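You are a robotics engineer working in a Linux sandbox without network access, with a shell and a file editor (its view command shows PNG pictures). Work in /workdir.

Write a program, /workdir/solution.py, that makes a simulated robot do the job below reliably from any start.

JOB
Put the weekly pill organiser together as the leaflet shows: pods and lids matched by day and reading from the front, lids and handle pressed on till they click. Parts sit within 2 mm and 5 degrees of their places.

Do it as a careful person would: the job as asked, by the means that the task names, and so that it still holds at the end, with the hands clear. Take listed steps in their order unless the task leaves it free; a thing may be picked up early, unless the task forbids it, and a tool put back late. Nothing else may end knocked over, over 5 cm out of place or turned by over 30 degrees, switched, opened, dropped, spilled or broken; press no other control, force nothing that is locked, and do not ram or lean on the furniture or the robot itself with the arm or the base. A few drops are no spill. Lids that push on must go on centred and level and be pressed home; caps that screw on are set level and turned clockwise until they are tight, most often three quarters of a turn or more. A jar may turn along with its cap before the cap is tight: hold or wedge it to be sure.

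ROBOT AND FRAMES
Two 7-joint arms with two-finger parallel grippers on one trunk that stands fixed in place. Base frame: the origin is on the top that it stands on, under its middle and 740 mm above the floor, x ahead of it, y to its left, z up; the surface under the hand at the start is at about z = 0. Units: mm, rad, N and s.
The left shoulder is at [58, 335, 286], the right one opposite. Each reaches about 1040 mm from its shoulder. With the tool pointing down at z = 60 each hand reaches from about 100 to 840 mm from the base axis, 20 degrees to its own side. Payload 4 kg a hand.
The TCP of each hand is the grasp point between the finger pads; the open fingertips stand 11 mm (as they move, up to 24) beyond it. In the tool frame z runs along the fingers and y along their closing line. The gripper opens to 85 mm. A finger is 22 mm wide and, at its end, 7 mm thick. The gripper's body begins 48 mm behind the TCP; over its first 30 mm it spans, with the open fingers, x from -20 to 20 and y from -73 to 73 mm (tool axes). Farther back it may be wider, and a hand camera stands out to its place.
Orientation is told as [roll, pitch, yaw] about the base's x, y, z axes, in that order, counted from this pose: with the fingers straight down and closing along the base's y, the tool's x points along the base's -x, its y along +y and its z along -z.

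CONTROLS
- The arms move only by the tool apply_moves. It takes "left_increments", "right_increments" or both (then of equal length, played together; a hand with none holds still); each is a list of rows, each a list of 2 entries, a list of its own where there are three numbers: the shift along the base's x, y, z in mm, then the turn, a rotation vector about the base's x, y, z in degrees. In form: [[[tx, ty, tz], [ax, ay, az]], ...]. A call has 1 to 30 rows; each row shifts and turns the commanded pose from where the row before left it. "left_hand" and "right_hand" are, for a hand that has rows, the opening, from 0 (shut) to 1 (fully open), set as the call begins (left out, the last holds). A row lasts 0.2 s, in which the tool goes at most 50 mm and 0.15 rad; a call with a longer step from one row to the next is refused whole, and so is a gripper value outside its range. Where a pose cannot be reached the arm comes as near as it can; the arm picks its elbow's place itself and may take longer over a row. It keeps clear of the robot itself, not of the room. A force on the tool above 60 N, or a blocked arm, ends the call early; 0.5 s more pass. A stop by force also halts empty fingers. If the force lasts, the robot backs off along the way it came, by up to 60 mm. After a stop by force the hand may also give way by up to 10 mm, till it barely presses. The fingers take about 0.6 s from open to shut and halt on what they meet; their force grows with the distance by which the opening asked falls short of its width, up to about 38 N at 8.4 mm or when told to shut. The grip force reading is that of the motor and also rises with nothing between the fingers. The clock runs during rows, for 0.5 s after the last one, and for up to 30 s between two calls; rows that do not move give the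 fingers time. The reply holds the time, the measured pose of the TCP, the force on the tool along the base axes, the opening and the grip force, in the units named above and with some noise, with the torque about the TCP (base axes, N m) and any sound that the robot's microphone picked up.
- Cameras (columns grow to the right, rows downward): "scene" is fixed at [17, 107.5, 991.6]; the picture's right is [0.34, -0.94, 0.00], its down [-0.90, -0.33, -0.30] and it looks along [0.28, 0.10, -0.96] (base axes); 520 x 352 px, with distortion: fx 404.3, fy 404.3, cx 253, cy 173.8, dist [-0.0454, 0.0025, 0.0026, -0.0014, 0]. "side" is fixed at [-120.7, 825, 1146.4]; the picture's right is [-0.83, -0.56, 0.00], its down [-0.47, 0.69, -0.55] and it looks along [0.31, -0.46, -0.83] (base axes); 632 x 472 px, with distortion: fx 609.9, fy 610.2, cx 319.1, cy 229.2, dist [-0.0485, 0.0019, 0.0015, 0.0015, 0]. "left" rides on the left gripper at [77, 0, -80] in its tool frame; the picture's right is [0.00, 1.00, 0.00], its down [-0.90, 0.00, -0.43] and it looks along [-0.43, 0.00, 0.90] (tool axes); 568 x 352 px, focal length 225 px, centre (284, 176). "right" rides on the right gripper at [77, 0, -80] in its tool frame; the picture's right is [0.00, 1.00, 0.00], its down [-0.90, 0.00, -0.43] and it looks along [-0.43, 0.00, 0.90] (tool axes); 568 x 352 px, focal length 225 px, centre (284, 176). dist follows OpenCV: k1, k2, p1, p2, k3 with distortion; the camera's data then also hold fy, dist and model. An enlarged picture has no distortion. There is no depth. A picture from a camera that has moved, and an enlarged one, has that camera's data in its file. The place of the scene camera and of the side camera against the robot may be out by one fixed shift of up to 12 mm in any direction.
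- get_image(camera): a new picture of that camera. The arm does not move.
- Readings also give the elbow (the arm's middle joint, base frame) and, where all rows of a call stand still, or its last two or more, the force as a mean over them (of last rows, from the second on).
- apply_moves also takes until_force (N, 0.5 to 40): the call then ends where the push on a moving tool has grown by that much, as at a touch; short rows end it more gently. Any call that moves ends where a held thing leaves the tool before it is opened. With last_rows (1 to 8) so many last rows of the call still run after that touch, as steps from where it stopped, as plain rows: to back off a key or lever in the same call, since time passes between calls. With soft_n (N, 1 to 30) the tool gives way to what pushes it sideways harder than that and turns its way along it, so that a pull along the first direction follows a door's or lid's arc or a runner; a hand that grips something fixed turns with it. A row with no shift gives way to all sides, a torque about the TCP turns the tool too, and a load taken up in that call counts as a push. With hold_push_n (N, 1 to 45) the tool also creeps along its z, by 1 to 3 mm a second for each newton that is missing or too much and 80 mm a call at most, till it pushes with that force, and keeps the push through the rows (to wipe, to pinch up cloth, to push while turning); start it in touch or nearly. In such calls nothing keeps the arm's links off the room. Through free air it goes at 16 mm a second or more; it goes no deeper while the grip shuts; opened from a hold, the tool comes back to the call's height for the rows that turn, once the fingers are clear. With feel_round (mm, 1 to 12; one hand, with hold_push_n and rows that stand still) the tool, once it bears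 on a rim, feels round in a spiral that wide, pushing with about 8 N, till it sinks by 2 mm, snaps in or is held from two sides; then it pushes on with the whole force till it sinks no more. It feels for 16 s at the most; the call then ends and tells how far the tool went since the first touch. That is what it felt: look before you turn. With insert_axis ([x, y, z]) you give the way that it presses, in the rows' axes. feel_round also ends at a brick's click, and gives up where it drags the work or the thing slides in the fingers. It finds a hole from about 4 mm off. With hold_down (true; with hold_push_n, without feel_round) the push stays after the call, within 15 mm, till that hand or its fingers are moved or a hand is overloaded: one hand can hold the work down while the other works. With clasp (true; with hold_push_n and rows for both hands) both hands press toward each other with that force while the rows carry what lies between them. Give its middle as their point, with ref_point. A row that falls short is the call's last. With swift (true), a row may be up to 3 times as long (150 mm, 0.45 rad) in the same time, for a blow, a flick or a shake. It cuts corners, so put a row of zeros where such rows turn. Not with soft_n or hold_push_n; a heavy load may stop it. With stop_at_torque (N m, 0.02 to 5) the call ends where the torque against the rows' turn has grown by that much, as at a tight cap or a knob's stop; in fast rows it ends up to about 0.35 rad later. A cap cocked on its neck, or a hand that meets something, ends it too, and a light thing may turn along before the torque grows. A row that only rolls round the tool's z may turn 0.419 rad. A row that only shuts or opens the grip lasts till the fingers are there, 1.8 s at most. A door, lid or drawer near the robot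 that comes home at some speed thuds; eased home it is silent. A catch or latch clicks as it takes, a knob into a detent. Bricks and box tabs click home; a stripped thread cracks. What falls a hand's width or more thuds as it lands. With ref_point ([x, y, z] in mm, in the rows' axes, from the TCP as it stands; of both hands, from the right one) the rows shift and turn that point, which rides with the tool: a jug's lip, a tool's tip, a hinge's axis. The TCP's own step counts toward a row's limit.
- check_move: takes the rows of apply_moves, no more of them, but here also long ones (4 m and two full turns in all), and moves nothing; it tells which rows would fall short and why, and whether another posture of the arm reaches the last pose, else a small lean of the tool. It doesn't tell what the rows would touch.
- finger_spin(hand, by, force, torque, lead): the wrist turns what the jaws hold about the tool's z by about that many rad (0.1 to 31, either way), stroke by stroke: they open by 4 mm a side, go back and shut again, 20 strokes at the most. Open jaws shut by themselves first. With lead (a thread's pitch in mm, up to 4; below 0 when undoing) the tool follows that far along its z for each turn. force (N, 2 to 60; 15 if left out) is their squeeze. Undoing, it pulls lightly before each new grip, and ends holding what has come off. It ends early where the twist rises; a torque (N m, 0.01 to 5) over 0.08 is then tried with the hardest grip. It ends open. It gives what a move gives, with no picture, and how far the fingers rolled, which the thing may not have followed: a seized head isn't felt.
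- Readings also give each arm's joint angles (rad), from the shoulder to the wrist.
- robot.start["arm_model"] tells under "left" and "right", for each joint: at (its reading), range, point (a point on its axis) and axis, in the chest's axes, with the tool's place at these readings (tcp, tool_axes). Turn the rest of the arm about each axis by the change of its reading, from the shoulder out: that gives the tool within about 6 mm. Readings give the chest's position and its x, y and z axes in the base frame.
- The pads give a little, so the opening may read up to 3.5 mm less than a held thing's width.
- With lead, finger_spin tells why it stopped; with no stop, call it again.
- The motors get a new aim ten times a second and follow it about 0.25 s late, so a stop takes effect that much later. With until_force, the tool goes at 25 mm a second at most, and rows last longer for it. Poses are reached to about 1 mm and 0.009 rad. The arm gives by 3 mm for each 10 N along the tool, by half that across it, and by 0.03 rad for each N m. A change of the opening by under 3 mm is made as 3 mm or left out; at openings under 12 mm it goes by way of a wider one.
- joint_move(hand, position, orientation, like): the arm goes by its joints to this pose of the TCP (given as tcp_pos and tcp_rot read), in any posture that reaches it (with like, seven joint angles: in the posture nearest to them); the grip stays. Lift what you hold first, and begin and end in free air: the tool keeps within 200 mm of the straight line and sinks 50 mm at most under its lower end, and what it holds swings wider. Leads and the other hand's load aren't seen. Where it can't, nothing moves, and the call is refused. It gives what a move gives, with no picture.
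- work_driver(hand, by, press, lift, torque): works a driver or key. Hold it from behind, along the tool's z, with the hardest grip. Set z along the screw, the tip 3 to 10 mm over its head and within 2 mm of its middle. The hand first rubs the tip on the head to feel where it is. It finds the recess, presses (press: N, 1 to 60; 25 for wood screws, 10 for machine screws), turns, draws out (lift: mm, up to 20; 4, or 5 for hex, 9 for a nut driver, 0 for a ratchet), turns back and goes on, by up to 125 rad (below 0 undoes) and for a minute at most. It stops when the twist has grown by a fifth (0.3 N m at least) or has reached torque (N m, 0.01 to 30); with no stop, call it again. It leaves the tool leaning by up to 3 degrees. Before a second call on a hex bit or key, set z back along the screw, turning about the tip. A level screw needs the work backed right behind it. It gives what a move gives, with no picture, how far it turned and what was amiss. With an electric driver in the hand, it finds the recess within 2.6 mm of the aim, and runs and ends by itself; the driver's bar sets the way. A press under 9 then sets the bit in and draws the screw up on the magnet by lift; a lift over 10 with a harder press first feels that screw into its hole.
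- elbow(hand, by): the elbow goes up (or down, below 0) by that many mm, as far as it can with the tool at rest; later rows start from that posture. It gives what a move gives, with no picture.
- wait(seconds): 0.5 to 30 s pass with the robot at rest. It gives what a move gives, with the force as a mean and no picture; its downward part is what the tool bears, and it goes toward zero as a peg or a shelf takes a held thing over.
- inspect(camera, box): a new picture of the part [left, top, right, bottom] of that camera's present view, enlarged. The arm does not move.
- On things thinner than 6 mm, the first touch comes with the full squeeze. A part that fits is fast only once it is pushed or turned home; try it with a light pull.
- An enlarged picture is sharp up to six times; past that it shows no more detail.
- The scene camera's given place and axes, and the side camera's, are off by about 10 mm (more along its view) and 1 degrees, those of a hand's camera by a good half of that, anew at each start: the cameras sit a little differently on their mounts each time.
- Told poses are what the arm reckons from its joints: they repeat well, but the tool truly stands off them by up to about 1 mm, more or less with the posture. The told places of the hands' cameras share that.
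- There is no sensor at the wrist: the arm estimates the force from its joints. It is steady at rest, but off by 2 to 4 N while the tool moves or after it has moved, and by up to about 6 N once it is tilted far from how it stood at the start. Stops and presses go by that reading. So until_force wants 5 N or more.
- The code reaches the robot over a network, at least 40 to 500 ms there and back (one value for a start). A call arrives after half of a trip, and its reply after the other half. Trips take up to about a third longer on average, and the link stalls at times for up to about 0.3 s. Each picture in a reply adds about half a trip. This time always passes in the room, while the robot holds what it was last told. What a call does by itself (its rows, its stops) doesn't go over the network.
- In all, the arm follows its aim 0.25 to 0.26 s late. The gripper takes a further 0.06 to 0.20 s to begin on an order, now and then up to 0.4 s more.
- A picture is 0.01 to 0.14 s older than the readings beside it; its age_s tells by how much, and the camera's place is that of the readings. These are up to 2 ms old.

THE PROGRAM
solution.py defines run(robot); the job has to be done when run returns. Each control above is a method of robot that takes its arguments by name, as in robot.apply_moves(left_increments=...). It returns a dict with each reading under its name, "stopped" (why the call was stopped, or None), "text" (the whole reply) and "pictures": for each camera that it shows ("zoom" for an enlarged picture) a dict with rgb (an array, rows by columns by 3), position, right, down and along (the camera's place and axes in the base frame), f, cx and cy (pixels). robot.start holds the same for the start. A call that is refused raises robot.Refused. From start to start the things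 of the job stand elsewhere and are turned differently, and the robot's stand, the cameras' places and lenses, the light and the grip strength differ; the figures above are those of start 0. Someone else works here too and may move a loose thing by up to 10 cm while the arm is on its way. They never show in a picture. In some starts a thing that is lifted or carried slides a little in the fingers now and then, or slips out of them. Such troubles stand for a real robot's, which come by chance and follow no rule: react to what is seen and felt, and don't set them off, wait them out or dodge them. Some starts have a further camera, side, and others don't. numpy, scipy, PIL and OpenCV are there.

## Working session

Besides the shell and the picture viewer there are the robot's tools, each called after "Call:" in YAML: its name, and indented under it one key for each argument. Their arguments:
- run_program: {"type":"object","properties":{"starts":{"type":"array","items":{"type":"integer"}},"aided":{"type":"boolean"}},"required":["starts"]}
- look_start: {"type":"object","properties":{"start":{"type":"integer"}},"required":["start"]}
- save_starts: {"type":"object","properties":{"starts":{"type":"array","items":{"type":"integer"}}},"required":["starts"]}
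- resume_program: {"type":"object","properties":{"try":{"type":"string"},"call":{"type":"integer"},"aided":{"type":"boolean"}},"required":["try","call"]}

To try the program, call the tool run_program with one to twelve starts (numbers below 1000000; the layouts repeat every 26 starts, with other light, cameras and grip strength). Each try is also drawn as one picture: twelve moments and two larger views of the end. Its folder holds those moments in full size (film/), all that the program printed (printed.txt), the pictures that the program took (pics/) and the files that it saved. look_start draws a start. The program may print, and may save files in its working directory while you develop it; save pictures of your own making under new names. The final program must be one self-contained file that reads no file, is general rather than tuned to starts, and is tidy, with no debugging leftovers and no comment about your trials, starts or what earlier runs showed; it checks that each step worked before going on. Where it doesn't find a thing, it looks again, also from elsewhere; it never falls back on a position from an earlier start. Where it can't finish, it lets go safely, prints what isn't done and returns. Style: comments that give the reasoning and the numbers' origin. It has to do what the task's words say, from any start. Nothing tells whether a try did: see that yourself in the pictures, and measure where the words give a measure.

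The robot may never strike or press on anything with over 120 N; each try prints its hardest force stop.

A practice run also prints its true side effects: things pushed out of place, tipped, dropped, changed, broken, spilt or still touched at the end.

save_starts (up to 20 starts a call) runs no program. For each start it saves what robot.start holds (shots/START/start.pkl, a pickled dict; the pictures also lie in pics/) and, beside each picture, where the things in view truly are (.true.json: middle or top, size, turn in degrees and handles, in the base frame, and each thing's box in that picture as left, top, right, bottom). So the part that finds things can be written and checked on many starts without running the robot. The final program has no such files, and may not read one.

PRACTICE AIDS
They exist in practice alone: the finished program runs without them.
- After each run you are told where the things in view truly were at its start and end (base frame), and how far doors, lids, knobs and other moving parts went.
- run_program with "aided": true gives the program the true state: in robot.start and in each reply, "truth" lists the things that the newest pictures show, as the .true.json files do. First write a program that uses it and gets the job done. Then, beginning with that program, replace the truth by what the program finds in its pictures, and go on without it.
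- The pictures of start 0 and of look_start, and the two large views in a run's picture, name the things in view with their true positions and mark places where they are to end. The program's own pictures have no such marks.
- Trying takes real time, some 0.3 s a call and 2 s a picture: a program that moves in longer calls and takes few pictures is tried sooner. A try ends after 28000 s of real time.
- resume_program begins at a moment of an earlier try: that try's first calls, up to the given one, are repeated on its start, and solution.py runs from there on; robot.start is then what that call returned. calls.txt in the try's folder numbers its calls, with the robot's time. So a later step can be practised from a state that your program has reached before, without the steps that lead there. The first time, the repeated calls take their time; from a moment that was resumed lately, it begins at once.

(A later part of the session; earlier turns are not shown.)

```bash
cd /workdir; cat dev/src/30_vision.py
```

```text
# ------------------------------------------------------------------ pictures

def chroma_of(rgb):
    """Colour without brightness, as a complex number: angle is hue, size is saturation."""
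    r, g, b = np.moveaxis(rgb, -1, 0)
    return (r - (g + b) / 2 + 0.866j * (g - b)) / (r + g + b + 12)  # 12 quiets the dark's grain


def dayness(chroma, day):
    """How clearly a colour is the day's: above 1 it is, below 0 its hue is another."""
    turned = chroma * np.exp(-1j * HUES[day])
    return np.minimum(turned.real / PALEST[day],
                      2 - np.abs(np.angle(turned)) / HUE_SPREAD[day])


def likeness(part, chroma):
    """How much a colour is the part's, from 0 to 1."""
    if part.kind == "handle":
        return np.clip(1.25 - np.abs(chroma - HANDLE_GREY) / 0.04, 0, 1)
    return np.clip(dayness(chroma, part.day) - 0.2, 0, 1)


def sample(image, pixels, smooth=True):
    """The image's values at (column, row) positions."""
    rows, columns = pixels[..., 1], pixels[..., 0]
    if image.ndim == 3:
        return np.stack([sample(image[..., c], pixels) for c in range(3)], -1)
    if smooth:
        return ndimage.map_coordinates(image, [rows, columns], order=1, mode="nearest")
    return image[np.clip(rows + 0.5, 0, image.shape[0] - 1).astype(int),
                 np.clip(columns + 0.5, 0, image.shape[1] - 1).astype(int)]


class Camera:
    """What is learnt about one camera."""

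    def __init__(self):
        self.error = np.eye(4)  # its true pose in its told frame
        self.white = 0j  # its colour cast
        self.table = None  # the colour in which it shows the table


class View:
    """A picture, with the hand that carries the camera if there is one."""

    def __init__(self, picture, camera, arm=None):
        self.picture, self.camera = picture, camera
        axes = np.c_[picture["right"], picture["down"], picture["along"]]
        self.told = frame(picture["position"], Rotation.from_matrix(axes).as_matrix())
        self.focal = picture["f"]
        self.centre = np.array([picture["cx"], picture["cy"]]) - 0.5  # as a pixel's index
        self.size = np.array(picture["rgb"].shape[1::-1])
        self.fingers = None
        if arm:
            self.place_fingers(arm.pose, arm.opening)

    @property
    def pose(self):
        return self.told @ self.camera.error

    @property
    def eye(self):
        return self.pose[:3, 3]

    @cached_property
    def rgb(self):
        return np.asarray(self.picture["rgb"], np.float32)

    @cached_property
    def tinted(self):
        return chroma_of(cv2.GaussianBlur(self.rgb, (0, 0), 0.7)).astype(np.complex64)

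    @property
    def chroma(self):
        return self.tinted - self.camera.white

    def place_fingers(self, tool, opening):
        self.fingers = tool, finger_boxes(opening + 5)  # so that they don't hide what they hold

    def moved(self, tool, opening):
        """This camera's view, without a picture, with the hand at another pose."""
        view = View(self.picture, self.camera)
        view.told = tool @ inverse(self.fingers[0]) @ self.told
        view.place_fingers(tool, opening)
        return view

    def project(self, points):
        local = apply(inverse(self.pose), points)
        return self.centre + self.focal * local[..., :2] / np.maximum(local[..., 2:], 1e-3)

    def scale_at(self, point):
        """Pixels to the mm."""
        return self.focal / apply(inverse(self.pose), point)[2]

    def on_plane(self, pixels, height):
        """Where the pixels' rays meet a level plane."""
        slopes = (np.asarray(pixels) - self.centre) / self.focal
        rays = slopes @ self.pose[:3, :2].T + self.pose[:3, 2]
        return self.eye + rays * (height - self.eye[2]) / np.minimum(rays[..., 2:], -1e-3)

    def frames(self, pixels, border=3):
        return ((pixels >= border) & (pixels <= self.size - 1 - border)).all(-1)

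    def sees(self, points, things=()):
        """Which points are in the picture and not behind the robot or the things."""
        seen = self.frames(self.project(points))
        blinds = [(np.eye(4), TRUNK)] + [(t.pose, t.boxes) for t in things]
        for pose, blocks in blinds + ([self.fingers] if self.fingers else []):
            seen &= first_hit(pose, blocks, self.eye, points, 1.0) > 1
        return seen

    def blobs(self, day, gain=1):
        """The pixels of each patch of a day's colour; gain admits paler ones."""
        mask = (dayness(gain * self.chroma, day) > 1).astype(np.uint8)
        count, labels, stats, _ = cv2.connectedComponentsWithStats(mask)
        return [np.argwhere(labels[y:y + h, x:x + w] == i)[:, ::-1] + (x, y)
                for i, (x, y, w, h, area) in enumerate(stats) if i and area >= 12]

    def table_mask(self):
        """The pixels that show bare table."""
        rgb = cv2.GaussianBlur(self.rgb, (0, 0), 1.3)
        chroma = chroma_of(rgb)
        if self.camera.table is None:  # the commonest colour just ahead of the robot
            floor = grid(np.arange(0, 450, 12), np.arange(-600, 600, 24), [0]).reshape(-1, 3)
            colours = sample(chroma, self.project(floor[self.sees(floor)]), False)
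            if len(colours) < 100:
                return np.zeros(chroma.shape, bool)
            alike = np.abs(colours[:, None] - colours) < 0.012
            self.camera.table = colours[alike[alike.sum(1).argmax()]].mean()
        # Shade and glare change its saturation more than its hue.
        off = (chroma - self.camera.table) * np.exp(-1j * np.angle(self.camera.table))
        mask = (np.hypot((off.real - 0.006) / 0.03, off.imag / 0.019) < 1) & (rgb.max(-1) > 30)
        labels, _ = ndimage.label(cv2.medianBlur(mask.astype(np.uint8), 5))
        return (np.bincount(labels.ravel()) > 1500)[labels] & (labels > 0)


# ------------------------------------------------------------- fitting edges

class Edges:
    """Where a picture shows a part's outline, searched within `reach` mm of the model's."""

    def __init__(self, part, view, things, reach):
        self.part, self.view = part, view
        pose = part.pose
        points, tangents, outward, ridge = part.outline(view.eye)
        others = [t for t in things if t is not part]
        seen = view.sees(apply(pose, points), others)
        for twin in others:  # no edge shows against the same colour
            if part.day is not None and twin.day == part.day:
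                seen &= ridge | np.isinf(first_hit(twin.pose, twin.boxes, view.eye,
                                                   apply(pose, points + 1.5 * outward)))
        self.points, self.ridge = points[seen], ridge[seen]
        pixels, ahead, beyond = (view.project(apply(pose, (points + step)[seen]))
                                 for step in (0, tangents, outward))
        along = unit(ahead - pixels)
        across = along[:, ::-1] * (1, -1)
        scale = ((beyond - pixels) * across).sum(1)
        self.normals, self.scale = across * np.sign(scale)[:, None], np.abs(scale)
        # An enlarged picture keeps some of the lens's blur, so its profiles are spread wider.
        step = 0.5 * max(1.0, view.focal / 450) ** 0.5
        limit = np.maximum(reach * self.scale, 2.0)
        count = int(limit.max(initial=0) / step) + 6
        offsets = np.arange(-count, count + 1) * step
        lines = pixels[:, None] + offsets[:, None] * self.normals[:, None]
        spread = (along * np.clip(0.7 * self.scale, 1, 4)[:, None])[:, None]
        rgb = np.mean([sample(view.rgb, lines + k * spread) for k in (-1, 0, 1)], 0)
        strength, self.trust = self.profile(rgb)
        before, after = np.roll(strength, 1, 1), np.roll(strength, -1, 1)
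        peaks = (strength > np.maximum(before, after)) & (np.abs(offsets) <= limit[:, None])
        exact = offsets + step * 0.5 * (after - before) / np.maximum(2 * strength - before - after, 1e-6)
        best = np.argsort(-strength * peaks, 1)[:, :4]
        self.offsets, strength, self.trust = (np.take_along_axis(values * peaks, best, 1)
                                              for values in (exact, strength, self.trust))
        self.weights = (strength > 1) * self.trust * np.minimum(0.4 + strength / 10, 1)
        # Half a pixel of noise; a rounded edge shifts with the light by 0.2 to 0.3 mm.
        self.scatter = np.hypot(0.5, np.where(self.ridge, 0.3, 0.2) * self.scale)
        self.origins = pixels
        self.choose(np.zeros(len(pixels), int))

    def profile(self, rgb):
        """The edge strength along the profiles (above 1 counts), and how far to trust it."""
        def fall(values, width=1.2):
            return -ndimage.gaussian_filter1d(values, width, axis=1, order=1, mode="nearest")

        if self.part.kind == "caddy":  # white is the only colour with no weak channel
            white = rgb.min(-1)
            return fall(white) / (0.02 * white.max(1, keepdims=True) + 0.5), np.ones(white.shape)
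        own = likeness(self.part, chroma_of(ndimage.gaussian_filter1d(rgb, 1.2, axis=1))
                       - self.view.camera.white)
        # Colour tells which edge it is; the sharper step in brightness tells where. Glossy
        # walls mirror other colours, so a step alone counts too, by half.
        leaving = np.clip(fall(own, 3) * 12 - 0.4, 0, 1)
        border = np.linalg.norm(fall(rgb), axis=-1) * (0.4 + leaving)
        ridge = fall(rgb.max(-1)) * np.roll(own, 3, axis=1)
        inner = self.ridge[:, None]
        return np.where(inner, ridge, border), np.where(inner, 1, np.minimum(0.5 + leaving, 1))

    def choose(self, which):
        """Settles on one of each point's candidate edges."""
        index = np.arange(len(which)), which
        self.pixels = self.origins + self.offsets[index][:, None] * self.normals
        self.found = self.weights[index] > 0
        self.credit = self.trust[index][self.found]

    def shift_from(self, pixels):
        """How far the model's points now lie outward of these pixels."""
        return ((self.view.project(apply(self.part.pose, self.points)) - pixels) * self.normals).sum(1)

    def misses(self):
        return (self.shift_from(self.pixels) / self.scatter)[self.found]


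def settle(edges, unknown, reach):
    """Chooses the candidate edges that one pose explains best, trying from many poses."""
    setter, sizes = unknown
    steps = np.diag(sizes)[np.flatnonzero(sizes)]
    slopes = []
    for step in steps / 100:
        setter(frame(step[:3], turn(step[3:])))
        slopes.append(100 * np.concatenate([e.shift_from(e.origins) / e.scatter for e in edges]))
    setter(np.eye(4))
    slopes = np.array(slopes)
    offsets = np.concatenate([e.offsets / e.scatter[:, None] for e in edges])
    weights = np.concatenate([e.weights * min(1, 30 / (len(e.points) + 1)) for e in edges])
    per_mm = np.concatenate([e.scale / e.scatter for e in edges])
    # The starts are spread so that they move the outline by up to the reach.
    starts = np.random.default_rng(0).normal(size=(int(20 * reach), len(steps)))
    moved = np.abs(starts @ slopes / per_mm).max(1, initial=1e-6)
    starts *= (np.linspace(0, reach, len(starts)) / moved)[:, None]
    for slack in (4, 3, 2, 1.5, 1, 1):
        shifts = (starts @ slopes)[..., None]
        support = weights / (1 + ((offsets - shifts) / slack) ** 2 / 2) ** 2
        scores = support.max(-1).sum(1) - 0.2 * (starts ** 2).sum(1)
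        normal = (slopes * support.sum(-1)[:, None]) @ slopes.T + np.eye(len(steps))
        starts = np.linalg.solve(normal, ((support * offsets).sum(-1) @ slopes.T)[..., None])[..., 0]
    choices = support[scores.argmax()].argmax(-1)
    for e, which in zip(edges, np.split(choices, np.cumsum([len(e.points) for e in edges]))):
        e.choose(which)


def solve(edges, unknowns, slack=1.0):
    """Robust Gauss-Newton. An unknown is (setter, expected size of its six corrections)."""
    sizes = np.concatenate([size for _, size in unknowns]).astype(float)
    free = np.flatnonzero(sizes)
    # Neighbouring points share their errors: a picture counts as about 30 measurements.
    worth = np.concatenate([np.full(e.found.sum(), min(1, 30 / (e.found.sum() + 1)))
                            for e in edges])

    def misses(values):
        full = np.zeros(len(sizes))
        full[free] = values * sizes[free]
        for (setter, _), step in zip(unknowns, full.reshape(-1, 6)):
            setter(frame(step[:3], turn(step[3:])))
        return np.concatenate([e.misses() for e in edges])

    values, basis = np.zeros(len(free)), np.eye(len(free))
    now = np.concatenate([e.misses() for e in edges])
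    for _ in range(2):
        start = misses(values)
        slopes = np.array([misses(values + 1e-3 * b) - start for b in basis]).T / 1e-3
        for _ in range(5):
            weighted = slopes.T * worth / (1 + (now / slack) ** 2)
            step = -np.linalg.solve(weighted @ slopes + basis, weighted @ start + values)
            now = start + slopes @ step
        values = values + step
    misses(values)


# Expected corrections of a pose: x, y, z, roll, pitch, yaw.
LYING = (10, 10, 0, 0, 0, 0.2)  # flat on the table, seen from afar
STANDING = (5, 5, 0.7, 0, 0, 0.1)  # seen close up, where the arm's 1 mm in height matters
TUMBLED = (4, 4, 4, 0.1, 0.1, 0.1)
GRIPPED = (1.5, 1, 0.3, 0, 0.004, 0.01)
SLID = (4, 1, 4, 0, 0.15, 0.01)  # between flat pads a part can only slide and pitch


def movable(part, sizes=LYING):
    """The part's pose as an unknown: corrections about its centre, in level axes."""
    across = (part.carrier or part).pose[:3, 1]  # in a hand, the closing line
    pivot = flat(*part.centre, np.arctan2(-across[0], across[1]))
    rest = inverse(pivot) @ part.pose
    return lambda change: setattr(part, "pose", pivot @ change @ rest), sizes


def colour_matches(part, views, things):
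    """Whether the part's colours show where its pose puts them."""
    if part.kind == "caddy":  # its edges alone would also fit a whole bay off
        spots = [(Part("lid", day), label.mean(0) + grid([-14.5, 14.5], [-3, 3], [0]))
                 for day, label in enumerate(LABELS)]
    else:
        low, high = part.boxes[0]
        spots = [(part, grid(*np.linspace(low + 2, high - 2, 4).T))]
    hits = []
    for view in views:
        chroma = view.chroma
        for owner, points in spots:
            points = apply(part.pose, points.reshape(-1, 3))
            points = points[view.sees(points, [t for t in things if t is not part])]
            hits += list(likeness(owner, sample(chroma, view.project(points), False)) > 0.15)
    return sum(hits) > 0.4 * len(hits)


def fit(part, views, things, sizes=LYING, reach=4):
    """Fits the part's pose to its edges. Returns the share of its outline that agrees."""
    unknown = movable(part, sizes)
    for within in (reach, 1):
        edges = [Edges(part, view, things, within) for view in views]
        settle(edges, movable(part, sizes), within)
        solve(edges, [unknown])
    hits = sum(e.credit[np.abs(e.misses()) < 2.5].sum() for e in edges)
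    # The 8 keeps a few points from passing for a part.
    return hits / (sum(len(e.points) for e in edges) + 8) * colour_matches(part, views, things)


# ------------------------------------------------------------------- finding

def guess_caddy(view, cargo=()):
    """The caddy's likeliest pose by the colours of its labels and its cargo, or None."""
    spots = []
    for day in range(7):
        for blob in view.blobs(day) + view.blobs(day, 2.5):  # from afar they blur into the white
            patch = view.on_plane(blob, 17)
            # A label is 32 x 12 mm, and makes one patch with its pod.
            if 14 < np.linalg.norm(np.ptp(patch, axis=0)) < (130 if cargo else 52):
                spots.append((day, (patch.min(0) + patch.max(0)) / 2))
    pattern = grid([-12, 0, 12], [-2, 2], [0]).reshape(-1, 3)
    marks = [(day, label.mean(0) + pattern) for day, label in enumerate(LABELS)]
    marks += [(p.day, apply(p.local, 2 * p.middle + pattern * (1, 10, 1))) for p in cargo]
    steps = np.arange(-48, 49, 4) if cargo else [0]
    shifts = grid(steps, steps, [0]).reshape(-1, 1, 3)
    along = np.linspace(-140, 140, 15)
    body, around = (grid(along, ys, [17]).reshape(-1, 3) for ys in ([-8, 20, 33], [-52, 52]))
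    masks = [dayness(2 * view.chroma, day) > 0.6 for day in range(7)]
    best, best_score = None, 0.45 * len(marks)
    for (i, a), (j, b) in itertools.combinations(spots, 2):
        if j - i < 2 or abs(np.linalg.norm(b - a) / (BAY_PITCH * (j - i)) - 1) > (0.25 if cargo else 0.1):
            continue
        pose = flat(*(a + b)[:2] / 2, 17, np.arctan2(*(b - a)[1::-1]))
        pose = pose @ frame(-(LABELS[i] + LABELS[j]).mean(0) / 2)
        scores = sum(sample(masks[day], view.project(apply(pose, points + shifts)), False).mean(1)
                     for day, points in marks)
        inside, outside = (np.median(sample(view.rgb, view.project(apply(pose, p))).min(-1))
                           for p in (body, around))
        # Its likeness on the leaflet has white all round.
        if scores.max() > best_score and (cargo or inside > 1.3 * outside):
            best, best_score = pose @ frame(shifts[scores.argmax(), 0]), scores.max()
    return best


def find_caddy(caddy, views, things):
    """Places where the caddy may stand, as (agreement, pose)."""
    before, places = caddy.pose, []
    cargo = [t for t in things if t.carrier is caddy and t.day is not None]
    for view in views:
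        if (guess := guess_caddy(view, cargo)) is not None:
            caddy.pose = guess
            fit(caddy, [view], things, reach=8)
            places.append((fit(caddy, [view], things), caddy.pose))
    caddy.pose = before
    return places


def calibrate(camera, views, caddy):
    """Finds the mounting error with which a camera's views agree on the caddy's pose.

    Returns how many of the views show the caddy.
    """
    edges, probe = [], Part("caddy")
    for view in (view for view in views if view.camera is camera):
        guess = guess_caddy(view)
        probe.pose = guess = caddy.pose if guess is None else guess
        if guess is not None and fit(probe, [view], [], (10, 10, 8, 0.02, 0.02, 0.1), 5) > 0.72:
            edges.append(Edges(probe, view, [], 1))
            edges[-1].guess = guess
    if not edges:
        return 0
    # The told mount is good to some 25 mm; a caddy seen farther off has been moved since.
    probe.pose = edges[-1].guess
    edges = [e for e in edges if gap(e.guess, probe.pose)[0] < 45]
    camera.error = np.eye(4)
    mount = (lambda error: setattr(camera, "error", error)), (6, 6, 8, 0.01, 0.01, 0.01)
    unknowns = [mount, movable(probe, (50, 50, 0, 0, 0, 0.5))]
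    solve(edges, unknowns, 20)
    solve([Edges(probe, e.view, [], 1.5) for e in edges], unknowns)
    caddy.pose, caddy.in_doubt = probe.pose, False
    ends = apply(caddy.pose, grid([-138, 138], [-26, -20, -14, 26], [17]).reshape(-1, 3))
    tints = np.concatenate([sample(e.view.tinted, e.view.project(ends[e.view.sees(ends)]), False)
                            for e in edges])
    camera.white = complex(np.median(tints.real), np.median(tints.imag))
    return len(edges)


def find_handle(handle, views, things, up=Z):
    """The handle's likeliest pose with that axis up, and its agreement, by its grey top."""
    probe, step = Part("handle"), 4
    probe.pose = rest = probe.grounded(frame(rotation=levelling(up)) @ frame(-probe.middle))
    height = probe.surroundings(0)[:, 2].max() - 2
    plane = grid(np.arange(-100, 760, step), np.arange(-800, 800, step), [height])[:, :, 0]
    points = plane.reshape(-1, 3)
    grey, looks = np.zeros(len(points)), np.full(len(points), 0.3)
    for view in views:
        seen = view.sees(points)
        colours = sample(view.chroma, view.project(points), False)
        grey += seen * np.clip(1.3 - np.abs(colours - HANDLE_GREY) / 0.025, 0, 1)
        looks += seen
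    grey = (grey / looks).reshape(plane.shape[:2])
    window = grid(*[np.arange(-43, 44) * step] * 2, [height])[:, :, 0]
    peaks = []
    for yaw in np.arange(0, 360 - 180 * up[2], 2) * DEG:
        out = probe.distance(apply(flat(0, 0, 0, -yaw), window))
        bar, flank = out < -1, (out > 6) & (out < 20)
        match = cv2.filter2D(grey, -1, bar / bar.sum() - flank / flank.sum())
        peaks.append((-match.max(), flat(*points[match.argmax(), :2], 0, yaw) @ rest))
    probe.pose = cheapest(peaks)[0][1]
    return [(fit(probe, views, things, LYING if up[2] else TUMBLED, 6), probe.pose)]


def guess_from(blob, view, part):
    """The upright pose in which the part's outline is most like a patch's, with the misfit."""
    angles = np.arange(24) * 15 * DEG
    ways = np.array([np.cos(angles), np.sin(angles)])
    extent = (blob @ ways).max(0) + 0.3
    points = np.concatenate([corners(block) for block in part.boxes])
    spot = view.on_plane(ways @ extent / 12, part.middle[2])
    poses = [flat(*spot[:2], 0, yaw) for yaw in np.arange(18) * 10 * DEG]
    off = (view.project([apply(pose, points) for pose in poses]) @ ways).max(1) - extent
    misfit = np.abs(off).mean(1) / view.scale_at(spot)
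    return misfit.min(), poses[misfit.argmin()]


def find_coloured(part, views, things):
    """Places where a pod or lid of this colour may lie, as (agreement, pose), best first."""
    guesses = [(*guess_from(blob, view, part), view)
               for view in views for blob in view.blobs(part.day) if len(blob) >= 60]
    probe, found = Part(part.kind, part.day), []
    for misfit, pose, view in cheapest(guesses):
        near = [score for score, other in found if gap(pose, other)[0] < 15]
        if misfit < 4.5 and len(near) < 2 and max(near, default=0) < 0.7:
            probe.pose = pose
            vacant = all(thing.distance(probe.centre) > 0 for thing in things)
            if vacant and fit(probe, [view], things, reach=5) > 0.5:
                showing = [v for v in views if v is view or v.sees(probe.centre[None])[0]]
                found.append((fit(probe, showing, things, reach=3), probe.pose))
            else:
                found.append((0.0, pose))
    return sorted(found, key=lambda place: -place[0])


# ------------------------------------------------- print, and parts that fell

def patch_of(part, view, things, xs, ys, zs):
    """The picture of a patch on the part, or None if something hides it."""
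    points = apply(part.pose, grid(xs, ys, zs).reshape(len(xs), -1, 3))
    if not view.sees(points[::4, ::4].reshape(-1, 3), [t for t in things if t is not part]).all():
        return None
    pixels = view.project(points)
    own = dayness(2 * sample(view.chroma, pixels, False), part.day) > 0.5
    return sample(view.rgb, pixels) if own.mean() > 0.6 else None  # print covers up to 0.3


def front_vote(part, view, things):
    """Reads the print: +1 if the part's front is where its pose says, -1 if it is
    at the other end, 0 if the picture doesn't tell."""
    if part.kind == "pod":  # the day stands on the upper half of the front wall alone
        toward = unit(apply(inverse(part.pose), view.eye))
        wall = patch_of(part, view, things, np.arange(-12, 12, 0.25), [25 * np.sign(toward[1])],
                        np.arange(15, 23, 0.25))
        if wall is None or abs(toward[1]) < 0.3:
            return 0
        strokes = (cv2.GaussianBlur(wall, (0, 0), 4, sigmaY=2)
                   - cv2.GaussianBlur(wall, (0, 0), 4, sigmaY=8))
        contrast = np.abs(strokes).max(-1).mean() / wall.max(-1).mean()
        return int(np.sign(toward[1])) * (int(contrast < 0.03) - int(contrast > 0.07))
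    top = patch_of(part, view, things, np.arange(-7, 7, 0.25), np.linspace(-21, 21, 170), [13])
    if top is None:
        return 0
    # The front half's bold English has about twice the ink of the back half's Chinese.
    ink = []
    for half in np.split(top, 2, axis=1):
        bare = np.linspace(half[:, :8].mean(1), half[:, -8:].mean(1), 85, axis=1)
        ink.append(np.abs(half - bare)[:, 14:70].max(-1).mean())
    return 0 if max(ink) < 10 else int(ink[0] > 1.2 * ink[1]) - int(ink[1] > 1.2 * ink[0])


PLAIN = 0.02


def detail_on_top(part, views, things):
    """How much detail shows where the pose has the mouth or print; PLAIN if it is hidden."""
    details = []
    for view in views:
        top = patch_of(part, view, things, np.arange(-11, 11, 0.5), np.arange(-20, 20, 0.5),
                       part.bounds[1:, 2])
        if top is not None and unit(view.eye - part.centre) @ part.pose[:3, 2] > 0.35:
            fine = cv2.GaussianBlur(top, (0, 0), 1.5) - cv2.GaussianBlur(top, (0, 0), 6)
            details.append(np.abs(fine).max(-1).mean() / (top.max(-1).mean() + 20))
    return np.median(details) if details else PLAIN - 1e-3 * part.pose[2, 2]


def stray_colour(part, view, things, pixels):
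    """Follows the pixels' rays to the table.

    Gives their ends, the share of the way that is free of known things, how much they have
    the part's colour, and whether its twin or label would give them that colour anyway.
    """
    ends = view.on_plane(pixels, 0)
    free, expected = view.sees(ends).astype(float), np.zeros(len(ends), bool)
    for thing in things:
        free = np.minimum(free, first_hit(thing.pose, thing.boxes, view.eye, ends))
        alike = [LABELS[part.day]] if thing.kind == "caddy" else thing.boxes * (thing.day == part.day)
        expected |= np.isfinite(first_hit(thing.pose, alike, view.eye, ends, 1))
    return ends, free, likeness(part, sample(view.chroma, pixels, False)), expected


def stray_share(part, views, things, points):
    """How much of the part's colour, unaccounted for, two pictures show round each point."""
    shares = []
    for view in views:
        pixels = np.argwhere(likeness(part, view.chroma) > 0.3)[:, ::-1]
        _, free, own, expected = stray_colour(part, view, things, pixels)
        image = np.zeros(view.rgb.shape[:2])
        image[pixels[:, 1], pixels[:, 0]] = own * (free > 0) * np.where(expected, 0.15, 1)
        image = cv2.GaussianBlur(image, (0, 0), 9 * view.focal / view.eye[2])
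        pixels = view.project(points)
        shares.append(sample(image, pixels, False) * view.frames(pixels))
    return np.sort(shares, 0)[:-1].sum(0)


def find_fallen(part, centre, views, things):
    """The pose of a pod or lid that lies anyhow near the centre, as (agreement, pose).

    A random search covers its colour in all the pictures; then its edges are fitted.
    """
    disc = grid(*[np.arange(-44, 45, 2.2)] * 2).reshape(-1, 2)
    disc = disc[np.hypot(*disc.T) < 44]
    rays = [(np.tile(view.eye, (len(disc), 1)),
             *stray_colour(part, view, things, view.project(centre) + disc * view.scale_at(centre)))
            for view in views]
    eyes, ends, free, own, expected = map(np.concatenate, zip(*rays))
    gain = np.minimum(2 * own - 1, ~expected) / len(views)
    near = [thing for thing in things if thing.distance(centre) < 50]
    hull, rng = skin(part.boxes, 12), np.random.default_rng(0)

    def rated(position, rotation):
        pose = frame(position - rotation @ part.middle, rotation)
        points = apply(pose, hull)
        apart = min([points[:, 2].min()] + [thing.distance(points).min() for thing in near])
        covered = first_hit(pose, part.boxes, eyes, ends) < free
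        return 5 * abs(apart) - gain[covered].sum(), position, rotation  # it rests on something

    tries = [rated(centre, turn(yaw * Z) @ levelling(up))
             for up in (Z, -Z, X, Y) for yaw in np.arange(6) * 30 * DEG]
    for count, size in ((24, 6), (10, 3), (5, 1.5), (3, 0.7)):
        tries = cheapest(tries)[:count]
        for i in list(range(count)) * (1200 // count):
            step = rng.normal(size=6) * size * (rng.random(6) < 0.5)
            _, position, rotation = tries[i]
            tries[i] = cheapest([tries[i], rated(position + step[:3], turn(step[3:] / 20) @ rotation)])[0]
    _, position, rotation = cheapest(tries)[0]
    # Its outline is nearly the same when it is rolled over; only the top has any detail.
    probe, rolls = Part(part.kind, part.day), []
    axis = frame(part.boxes[0].mean(0))
    for roll in np.arange(0, 360, 90 if part.kind == "pod" else 180) * DEG:
        probe.pose = (frame(position - rotation @ part.middle, rotation)
                      @ axis @ frame(rotation=turn(roll * Y)) @ inverse(axis))
        rolls.append((-detail_on_top(probe, views, things), probe.pose))
    probe.pose = cheapest(rolls)[0][1]
    agreement = fit(probe, views, things, TUMBLED, 3)
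    distance, angle = gap(probe.pose, probe.grounded(probe.pose))
    if distance < 7 and angle < 10 * DEG:  # nothing that it could rest on is so low
        probe.pose = probe.grounded(probe.pose)
        agreement = fit(probe, views, things, LYING, 3)
    return agreement, probe.pose
```

```bash
cd /workdir; cat dev/src/40_room.py dev/src/50_arm.py dev/src/60_bench.py
```

```text
# ---------------------------------------------------------------- free space

@lru_cache
def hand_points(opening):
    """Points on the hand in the tool's frame, and the gap that each is to keep."""
    boxes = finger_boxes(opening)
    fingers = np.r_[skin(boxes[:4], 7.5), skin(boxes[4:6], 14)]
    wrist = skin([WRIST], 24)
    wrist[:, :2] = 46 * unit(wrist[:, :2])
    bulk = np.r_[skin([boxes[6], HAND_CAMERA], 19), wrist]
    return np.r_[fingers, bulk], np.r_[np.full(len(fingers), 1.5), np.full(len(bulk), 5)]


def trunk_distance(points):
    """Distance from the robot's fixed parts, of which the columns and the foot are round."""
    gaps = [box_distance(block, points) for block in TRUNK]
    for i, block in enumerate(TRUNK[:3]):
        radius = np.linalg.norm((points - block.mean(0))[..., :2], axis=-1)
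        gaps[i] = np.maximum(gaps[i], radius - np.ptp(block[:, 0]) / 2)
    return np.min(gaps, 0)


class Room:
    """Whatever else stands on the table, as a map of heights.

    A column of space counts as taken up to where the table has been seen through it.
    """

    CELL = 10

    def __init__(self):
        # The leaflet, the tallest thing on the table, ends below the top layer.
        self.cells = grid(np.arange(-250, 900, self.CELL), np.arange(-950, 950, self.CELL),
                          np.arange(5, 280, self.CELL)).astype(np.float32)
        self.taken = np.ones(self.cells.shape[:3], bool)
        self.fields = None

    def keep(self, which):
        self.taken[self.taken] = which
        self.taken = np.logical_and.accumulate(self.taken, 2)
        self.fields = None

    def carve(self, view, doubt=0):
        """Frees what a picture sees through; its aim may be off by `doubt` pixels."""
        mask = view.table_mask()
        if doubt:
            mask = ndimage.binary_erosion(mask, iterations=doubt)
        pixels = view.project(self.cells[self.taken])
        self.keep(~(view.frames(pixels) & sample(mask, pixels, False)))

    def explain(self, distance, rim=14):
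        """Frees the cells that a known thing accounts for, with its blurred or shaded rim."""
        self.keep(distance(self.cells[self.taken]) > rim)

    def distances(self):
        """Each cell's distance from what is taken, and from the table's edge."""
        def depth(inside):
            edt = ndimage.distance_transform_edt
            return (edt(inside) - edt(~inside) - 0.5) * self.CELL

        labels, _ = ndimage.label(self.taken, np.ones((3, 3, 3)))
        specks = (np.bincount(labels.ravel()) <= 5)[labels]
        table = np.zeros(labels.shape[:2], np.uint8)
        seen = np.argwhere(~self.taken[..., 0])[:, ::-1].astype(np.int32)
        cv2.fillConvexPoly(table, cv2.convexHull(seen), 1)
        return depth(~self.taken | specks), depth(table > 0)

    def distance(self, points):
        """Distance from what is taken; a wall may stand wherever the table ends."""
        self.fields = self.fields or self.distances()
        index = ((points - self.cells[0, 0, 0]) / self.CELL).T
        thing, wall = (ndimage.map_coordinates(field, index[:field.ndim], order=1, mode="nearest")
                       for field in self.fields)
        above = points[:, 2] - self.cells[0, 0, -1, 2]
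        return np.minimum(np.maximum(thing, above), wall - 15)



# ---------------------------------------------------------------------- arms

DOWN = np.diag([-1.0, 1.0, -1.0])  # the tool's axes at roll = pitch = yaw = 0
ROW_SHIFT, ROW_TURN, MAX_ROWS = 45, 0.14, 30  # just inside the limits of apply_moves
STILL = [[0.0, 0.0, 0.0], [0.0, 0.0, 0.0]]
# Shoulder to wrist: the elbow folds to 243 mm and stretches to 735 mm.
REACH = (255, 712)
MAX_TWIST = 168 * DEG  # the last joint ends at 175 degrees


def upright(x, y, z, yaw):
    """The tool pointing down."""
    return frame((x, y, z), turn(yaw * Z) @ DOWN)


def lean_and_yaw(pose):
    """Splits the tool's orientation into a yaw and the lean that follows it."""
    axis = np.cross(-Z, pose[:3, 2])
    lean = unit(axis) * np.arctan2(np.linalg.norm(axis), -pose[2, 2])
    return lean, yaw_of(turn(-lean) @ pose[:3, :3] @ DOWN)


def rows_along(poses, step=ROW_SHIFT, angle=ROW_TURN):
    """The rows that lead from the first pose through the others."""
    rows = []
    for a, b in zip(poses, poses[1:]):
        shift, spin = b[:3, 3] - a[:3, 3], rotvec_of(b[:3, :3] @ a[:3, :3].T)
        n = int(np.ceil(max(np.linalg.norm(shift) / step, np.linalg.norm(spin) / angle) - 1e-4))
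        rows += [[(shift / n).tolist(), (spin / n / DEG).tolist()] for _ in range(n)]
    return rows


class Arm:
    """One arm: its readings, its commanded pose and its reach."""

    def __init__(self, robot, readings, name):
        self.robot, self.readings, self.name = robot, readings, name
        model = robot.start["arm_model"][name]
        chest = frame(readings["chest position"], np.array(readings["chest axes"]).T)
        joints = apply(chest, model["point"])
        self.shoulder = np.r_[joints[0, :2], joints[1, 2]]
        self.side = np.sign(self.shoulder[1])
        self.upper = np.linalg.norm(joints[3] - joints[1])
        self.fore = np.linalg.norm(joints[5] - joints[3])
        self.hand = np.linalg.norm(apply(chest, model["tcp"]) - joints[5])
        upright_third = turn(-model["at"][1] * np.array(model["axis"][1])) @ model["axis"][2]
        self.third_axis = float(np.sign(upright_third @ model["axis"][0]))
        self.last_axis = np.sign(np.dot(model["axis"][6], model["tool_axes"][2]))
        self.aim = self.pose  # rows add to the commanded pose, not to the measured one
        self.camera = Camera()
        self.first_view = View(robot.start["pictures"][name], self.camera, self)
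        self.load = None  # the part in the fingers
        self.span = 0.0  # the opening with which they took it
        self.snaps = 0  # how many the microphone has picked up

    @property
    def pose(self):
        angles = self.readings[self.name + "_tcp_rot"]
        return frame(self.readings[self.name + "_tcp_pos"],
                     Rotation.from_euler("xyz", angles).as_matrix() @ DOWN)

    @property
    def opening(self):
        return self.readings[self.name + "_width"]

    def wrist(self, pose):
        """The wrist's centre, counted from the shoulder."""
        return pose[:3, 3] - self.hand * pose[:3, 2] - self.shoulder

    def elbow(self, pose):
        """The elbow at its highest, counted from the shoulder."""
        wrist = self.wrist(pose)
        span = np.clip(np.linalg.norm(wrist), *REACH)
        ahead = unit(wrist)
        along = (self.upper ** 2 - self.fore ** 2 + span ** 2) / (2 * span)
        return along * ahead + np.sqrt(self.upper ** 2 - along ** 2) * unit(Z - ahead[2] * ahead)

    def twist(self, pose):
        """The last joint's angle with the elbow up; 0 with the camera outward."""
        forearm = pose[:3, :3].T @ (self.wrist(pose) - self.elbow(pose))
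        return np.arctan2(forearm[1], forearm[0])

    def reaches(self, pose):
        return (REACH[0] <= np.linalg.norm(self.wrist(pose)) <= REACH[1]
                and abs(self.twist(pose)) <= MAX_TWIST)

    def drawn_in(self, pose):
        """The pose, shifted level toward or away from the shoulder till it is in reach."""
        wrist = self.wrist(pose)
        radius = np.hypot(*wrist[:2])
        limits = np.sqrt(np.maximum(np.square(REACH) - wrist[2] ** 2, 120 ** 2)) + (0.1, -0.1)
        return shifted(pose, unit(wrist * (1, 1, 0)) * (np.clip(radius, *limits) - radius))

    def sweep(self, start, goal):
        """Poses from start to goal that stay in reach and never overwind the wrist."""
        (lean0, yaw0), (lean1, yaw1) = lean_and_yaw(start), lean_and_yaw(goal)
        bearing0, bearing1 = (np.arctan2(*self.wrist(p)[1::-1]) for p in (start, goal))
        # With the elbow swung aside the twist can pass half a turn; the joint tells which way.
        joint = -self.last_axis * self.readings[self.name + "_joint angles"][6]
        twist0 = joint + wrap(self.twist(start) - joint)
        rough = self.twist(goal) - twist0 + bearing1 - bearing0
        spin = rough + wrap(yaw1 - yaw0 - rough)
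        shift = goal[:3, 3] - start[:3, 3]
        n = int(max(np.linalg.norm(shift) / ROW_SHIFT,
                    np.hypot(spin, np.linalg.norm(lean1 - lean0)) / ROW_TURN) * 1.15) + 1
        poses = []
        for s in np.arange(1, n) / n:
            lean = turn(lean0 + s * (lean1 - lean0))
            pose = self.drawn_in(frame(start[:3, 3] + s * shift, lean @ DOWN))
            detour = np.arctan2(*self.wrist(pose)[1::-1]) - bearing0 - s * (bearing1 - bearing0)
            poses.append(pose @ flat(0, 0, 0, -(yaw0 + s * spin + detour)))
        return poses + [goal]

    def allows(self, poses):
        """Asks the robot whether it can follow the poses, clear of itself."""
        if len(poses) > MAX_ROWS:
            poses = [poses[i] for i in np.linspace(0, len(poses) - 3, MAX_ROWS - 2, dtype=int)
                     ] + poses[-2:]
        rows = rows_along([self.aim] + poses, 1000, np.pi) or [STILL]
        try:
            reply = self.robot.check_move(**{self.name + "_increments": rows})
        except self.robot.Refused:
            return False
        return "would fall short" not in reply["text"]

    def play(self, rows, **options):
        """Runs rows, keeps track of the commanded pose and returns the last reply."""
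        for first in range(0, len(rows), MAX_ROWS):
            batch = rows[first:first + MAX_ROWS]
            reply = self.robot.apply_moves(**{self.name + "_increments": batch}, **options)
            self.readings.update(reply)
            self.snaps += len(re.findall(r"heard:.*(?:snap|click)", reply["text"]))
            for shift, spin in batch:
                self.aim = frame(self.aim[:3, 3] + shift,
                                 turn(np.array(spin) * DEG) @ self.aim[:3, :3])
            cut = reply["stopped"] or "out of reach" in reply["text"]
            if "on the row's line" in reply["text"]:
                way = unit(np.array(batch[0][0]))
                self.aim = shifted(self.aim, way * (way @ (self.pose - self.aim)[:3, 3]))
            elif cut or "hold_push_n" in options:
                self.aim = self.pose
            if self.load and ("left the tool" in reply["text"] or self.opening < self.span - 5):
                part, self.load = self.load, None
                part.lose()
                raise Trouble(f"the {part.name} slipped out of the fingers")
            if cut:
                break
        return reply

    def follow(self, *legs, step=ROW_SHIFT):
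        """Moves through free air along lists of poses; a rest after each keeps the corner."""
        rows, end = [], self.aim
        for leg in legs:
            moves, end = rows_along([end] + leg, step), leg[-1]
            rows += moves + [STILL] * bool(moves)
        reply = self.play(rows or [STILL])
        distance, angle = gap(self.pose, end)
        if distance > 1.2 or angle > 0.012:  # more than the arm's own scatter
            self.aim = self.pose
        if reply["stopped"] or distance > 6 or angle > 3 * DEG:
            raise Trouble(reply["stopped"] or f"the {self.name} hand fell {distance:.0f} mm short")

    def back_off(self, by, step=ROW_SHIFT):
        """Moves off the work. A press leaves the commanded pose up to 20 mm under the true one."""
        goal = shifted(self.aim, by)
        reply = self.play(rows_along([self.aim, goal], step) + [STILL])
        if reply["stopped"]:
            raise Trouble(reply["stopped"])
        if gap(self.pose, goal)[0] > 1.2:
            self.aim = self.pose
            self.play(rows_along([self.aim, goal]) + [STILL])

    def lower(self, goal):
        """Goes slowly down to a pose or onto something; returns the height left over."""
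        for _ in range(4):  # the estimated force can jump in free air, so a touch is tried twice
            before = self.pose[2, 3]
            reply = self.play(rows_along([self.aim, goal], 3) or [STILL], until_force=7)
            left = self.pose[2, 3] - goal[2, 3]
            if not reply["stopped"] or left < 1.5 or before - self.pose[2, 3] < 1.5:
                break
        return left

    def press(self, force, **options):
        """Pushes straight down; 1.6 s lets the force build up."""
        self.play([STILL] * 8, hold_push_n=force, insert_axis=[0, 0, -1], **options)

    def set_opening(self, width):
        self.play([STILL], **{self.name + "_hand": float(np.clip(width / 85, 0, 1))})

    def keep_elbow_up(self):
        """The elbow drifts aside over many moves, and the reach with it."""
        sag = self.shoulder[2] + self.elbow(self.pose)[2] - self.readings[self.name + "_elbow"][2]
        if sag > 35:
            with suppress(self.robot.Refused):
                self.readings.update(self.robot.elbow(hand=self.name, by=float(sag)))
                self.aim = self.pose

    def unwind(self):
        """With the upper arm upright, joints 1 and 3 share an axis and can trade their angles."""
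        joints = self.readings[self.name + "_joint angles"]
        if abs(joints[2]) > 0.4:
            like = [joints[0] + self.third_axis * joints[2], 0, 0, joints[3], 0, *joints[5:]]
            with suppress(self.robot.Refused):
                self.readings.update(self.robot.joint_move(
                    hand=self.name, position=self.readings[self.name + "_tcp_pos"],
                    orientation=self.readings[self.name + "_tcp_rot"], like=like))
                self.aim = self.pose

    def view_from(self, pose):
        return self.first_view.moved(pose, self.opening)

    def look(self, at=None):
        """Takes a picture, enlarged round the points if some are given."""
        if at is None:
            return View(self.robot.get_image(camera=self.name)["pictures"][self.name],
                        self.camera, self)
        view = self.view_from(self.pose)
        pixels = view.project(at)
        size = view.size * np.clip(((np.ptp(pixels, axis=0) + 16) / view.size).max(), 1 / 5, 1)
        low = np.clip((pixels.min(0) + pixels.max(0) - size) / 2, 0, view.size - size)
        reply = self.robot.inspect(camera=self.name, box=np.r_[low, low + size].astype(int).tolist())
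        return View(reply["pictures"]["zoom"], self.camera, self)


# ------------------------------------------------------------ getting about

HIGH = 330  # the height at which a hand clears everything on the table
TRAVEL_GAP = 8  # kept on top of the hand's own margins while it moves sideways


class Bench:
    """What is known about the table, and moves that keep clear of it."""

    def __init__(self, robot):
        self.robot = robot
        readings = dict(robot.start)
        self.arms = [Arm(robot, readings, name) for name in ("left", "right")]
        self.active = None  # the arm for which the other has made way
        self.caddy = Part("caddy")
        self.parts = [Part(kind, day) for kind in ("pod", "lid") for day in range(7)]
        self.parts.append(Part("handle"))
        self.room = Room()

    def things(self, but=None):
        """The parts whose place is known."""
        return [p for p in [self.caddy] + self.parts if not p.in_doubt and p is not but]

    def free_around(self, points, but=None):
        """Each point's distance from the nearest obstacle."""
        gaps = np.minimum(self.room.distance(points), trunk_distance(points) - 3)
        low = points[:, 2] < 120
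        for thing in self.things(but):
            if but is None or thing.carrier is not but:
                extra = 3 if thing.kind == "handle" else 0  # the lightest touch tips it over
                gaps[low] = np.minimum(gaps[low], thing.distance(points[low]) - extra)
        return gaps

    def clearance(self, poses, opening, load=None, but=None):
        """The least gap that the hand and its load have to spare at these poses."""
        points, margins = hand_points(round(opening))
        if load:
            carried = apply(load.local, skin(load.boxes, 9))
            points, margins = np.r_[points, carried], np.r_[margins, np.zeros(len(carried))]
        cloud = np.concatenate([apply(pose, points) for pose in poses])
        gaps = np.minimum(self.free_around(cloud, load or but), cloud[:, 2] + 1)
        return (gaps - np.tile(margins, len(poses))).min()

    def route(self, arm, goal, then=()):
        """The legs up, across and down to a goal from which the arm can go on, or None.

        The lowest way is taken, so that a part that slips doesn't fall far.
        """
        def spare(poses):
            return self.clearance(poses, arm.opening, arm.load)

        def climb(pose, height, slant):
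            way = pose[:3, 2] / pose[2, 2] if slant else Z
            rise = max(height - pose[2, 3], 0)
            top = arm.drawn_in(shifted(pose, Z * rise + (way - Z) * min(rise, 110)))
            return [shifted(pose, s * (top - pose)[:3, 3])
                    for s in np.linspace(0, 1, int(rise / 20) + 2)]

        ends = arm.aim, goal
        floors = [min(0, spare([end])) - 1 for end in ends]
        need = min(TRAVEL_GAP, spare(climb(arm.aim, HIGH, False)[-1:]) - 1)
        leaning = min(-end[2, 2] for end in ends) < np.cos(5 * DEG)
        height, ceiling = min(end[2, 3] for end in ends), HIGH + 90
        while height <= ceiling:
            step = 15 if height < 150 else 30
            for slant in (False, True)[:1 + leaning]:
                up, down = (climb(end, height, slant) for end in ends)
                if not arm.reaches(down[-1]) or spare(up) < floors[0] or spare(down) < floors[1]:
                    continue
                across = arm.sweep(up[-1], down[-1])
                halves = [shifted(a, (b - a)[:3, 3] / 2) for a, b in zip(up[-1:] + across, across)]
                if spare(across + halves + up[-1:]) >= need:
                    if arm.allows([up[-1], *across, goal, *then]):
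                        return up[-1:], across, [goal]
                    step = 70
            height += step
        return None

    def go_to_first(self, arm, poses):
        """Goes to the first of the poses that can be reached; tells whether there was one."""
        clear = (pose for pose in poses if arm.reaches(pose)
                 and self.clearance([pose], arm.opening, arm.load) >= TRAVEL_GAP)
        for pose in itertools.islice(clear, 30):
            legs = self.route(arm, pose)
            if legs:
                arm.follow(*legs)
                arm.keep_elbow_up()
                return True
        return False

    def travel(self, arm, goal):
        legs = self.route(arm, goal)
        if not legs:
            raise Trouble(f"the {arm.name} hand has no clear way")
        arm.follow(*legs)
        arm.keep_elbow_up()

    def station(self, arm, x, y):
        """Takes a hand high above the table, as near to a spot as it can get."""
        spots = grid(np.arange(-100, 600, 50), np.arange(-800, 801, 50), [HIGH]).reshape(-1, 3)
        spots = spots[np.argsort(np.hypot(spots[:, 0] - x, spots[:, 1] - y))]
        inward = arm.shoulder - spots
        return self.go_to_first(arm, (upright(*spot, np.arctan2(way[1], way[0]))
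                                      for spot, way in zip(spots, inward) if np.hypot(*way[:2]) > 230))

    def park(self, arm):
        """Swings a hand outward, to 310 mm from its shoulder, where the upper arm is upright."""
        bearings = arm.side * np.arange(80, -60, -10) * DEG
        if self.go_to_first(arm, (flat(*arm.shoulder[:2], 0, bearing) @ upright(310, 0, HIGH, np.pi)
                                  for bearing in bearings)):
            arm.unwind()
        else:
            self.station(arm, 100, arm.side * 700)

    def engage(self, arm):
        """Moves the other arm out of the way."""
        if self.active is not arm:
            self.arms.sort(key=lambda other: other is not arm)
            self.park(self.arms[1])
            self.active = arm

    def face(self, arm, points, height, wanted=lambda view: True, but=None):
        """Takes the camera to a place that shows the points; tells whether there is one."""
        self.engage(arm)
        middle, here, options = points.mean(0), arm.aim, []
        for yaw, dx, dy, z in itertools.product(
                np.arange(12) * 30 * DEG, (50, -10, -80, -170), (0, 70, -70, 140, -140, 230, -230),
                (height, min(height + 90, HIGH))):
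            pose = upright(*middle[:2], z, yaw) @ frame((-dx, -dy, 0))
            distance, angle = gap(here, pose)
            cost = (np.hypot(dx - 30, dy) + 1.5 * z + 0.3 * distance + 40 * angle
                    + 15 * abs(arm.twist(pose)))
            options.append((cost, pose))
        views = (arm.view_from(pose) for _, pose in sorted(options, key=lambda option: option[0])
                 if arm.reaches(pose))
        return self.go_to_first(arm, (
            view.fingers[0] for view in views
            if wanted(view) and view.frames(view.project(points), 15).all()
            and view.sees(points, self.things(but)).all()))
```

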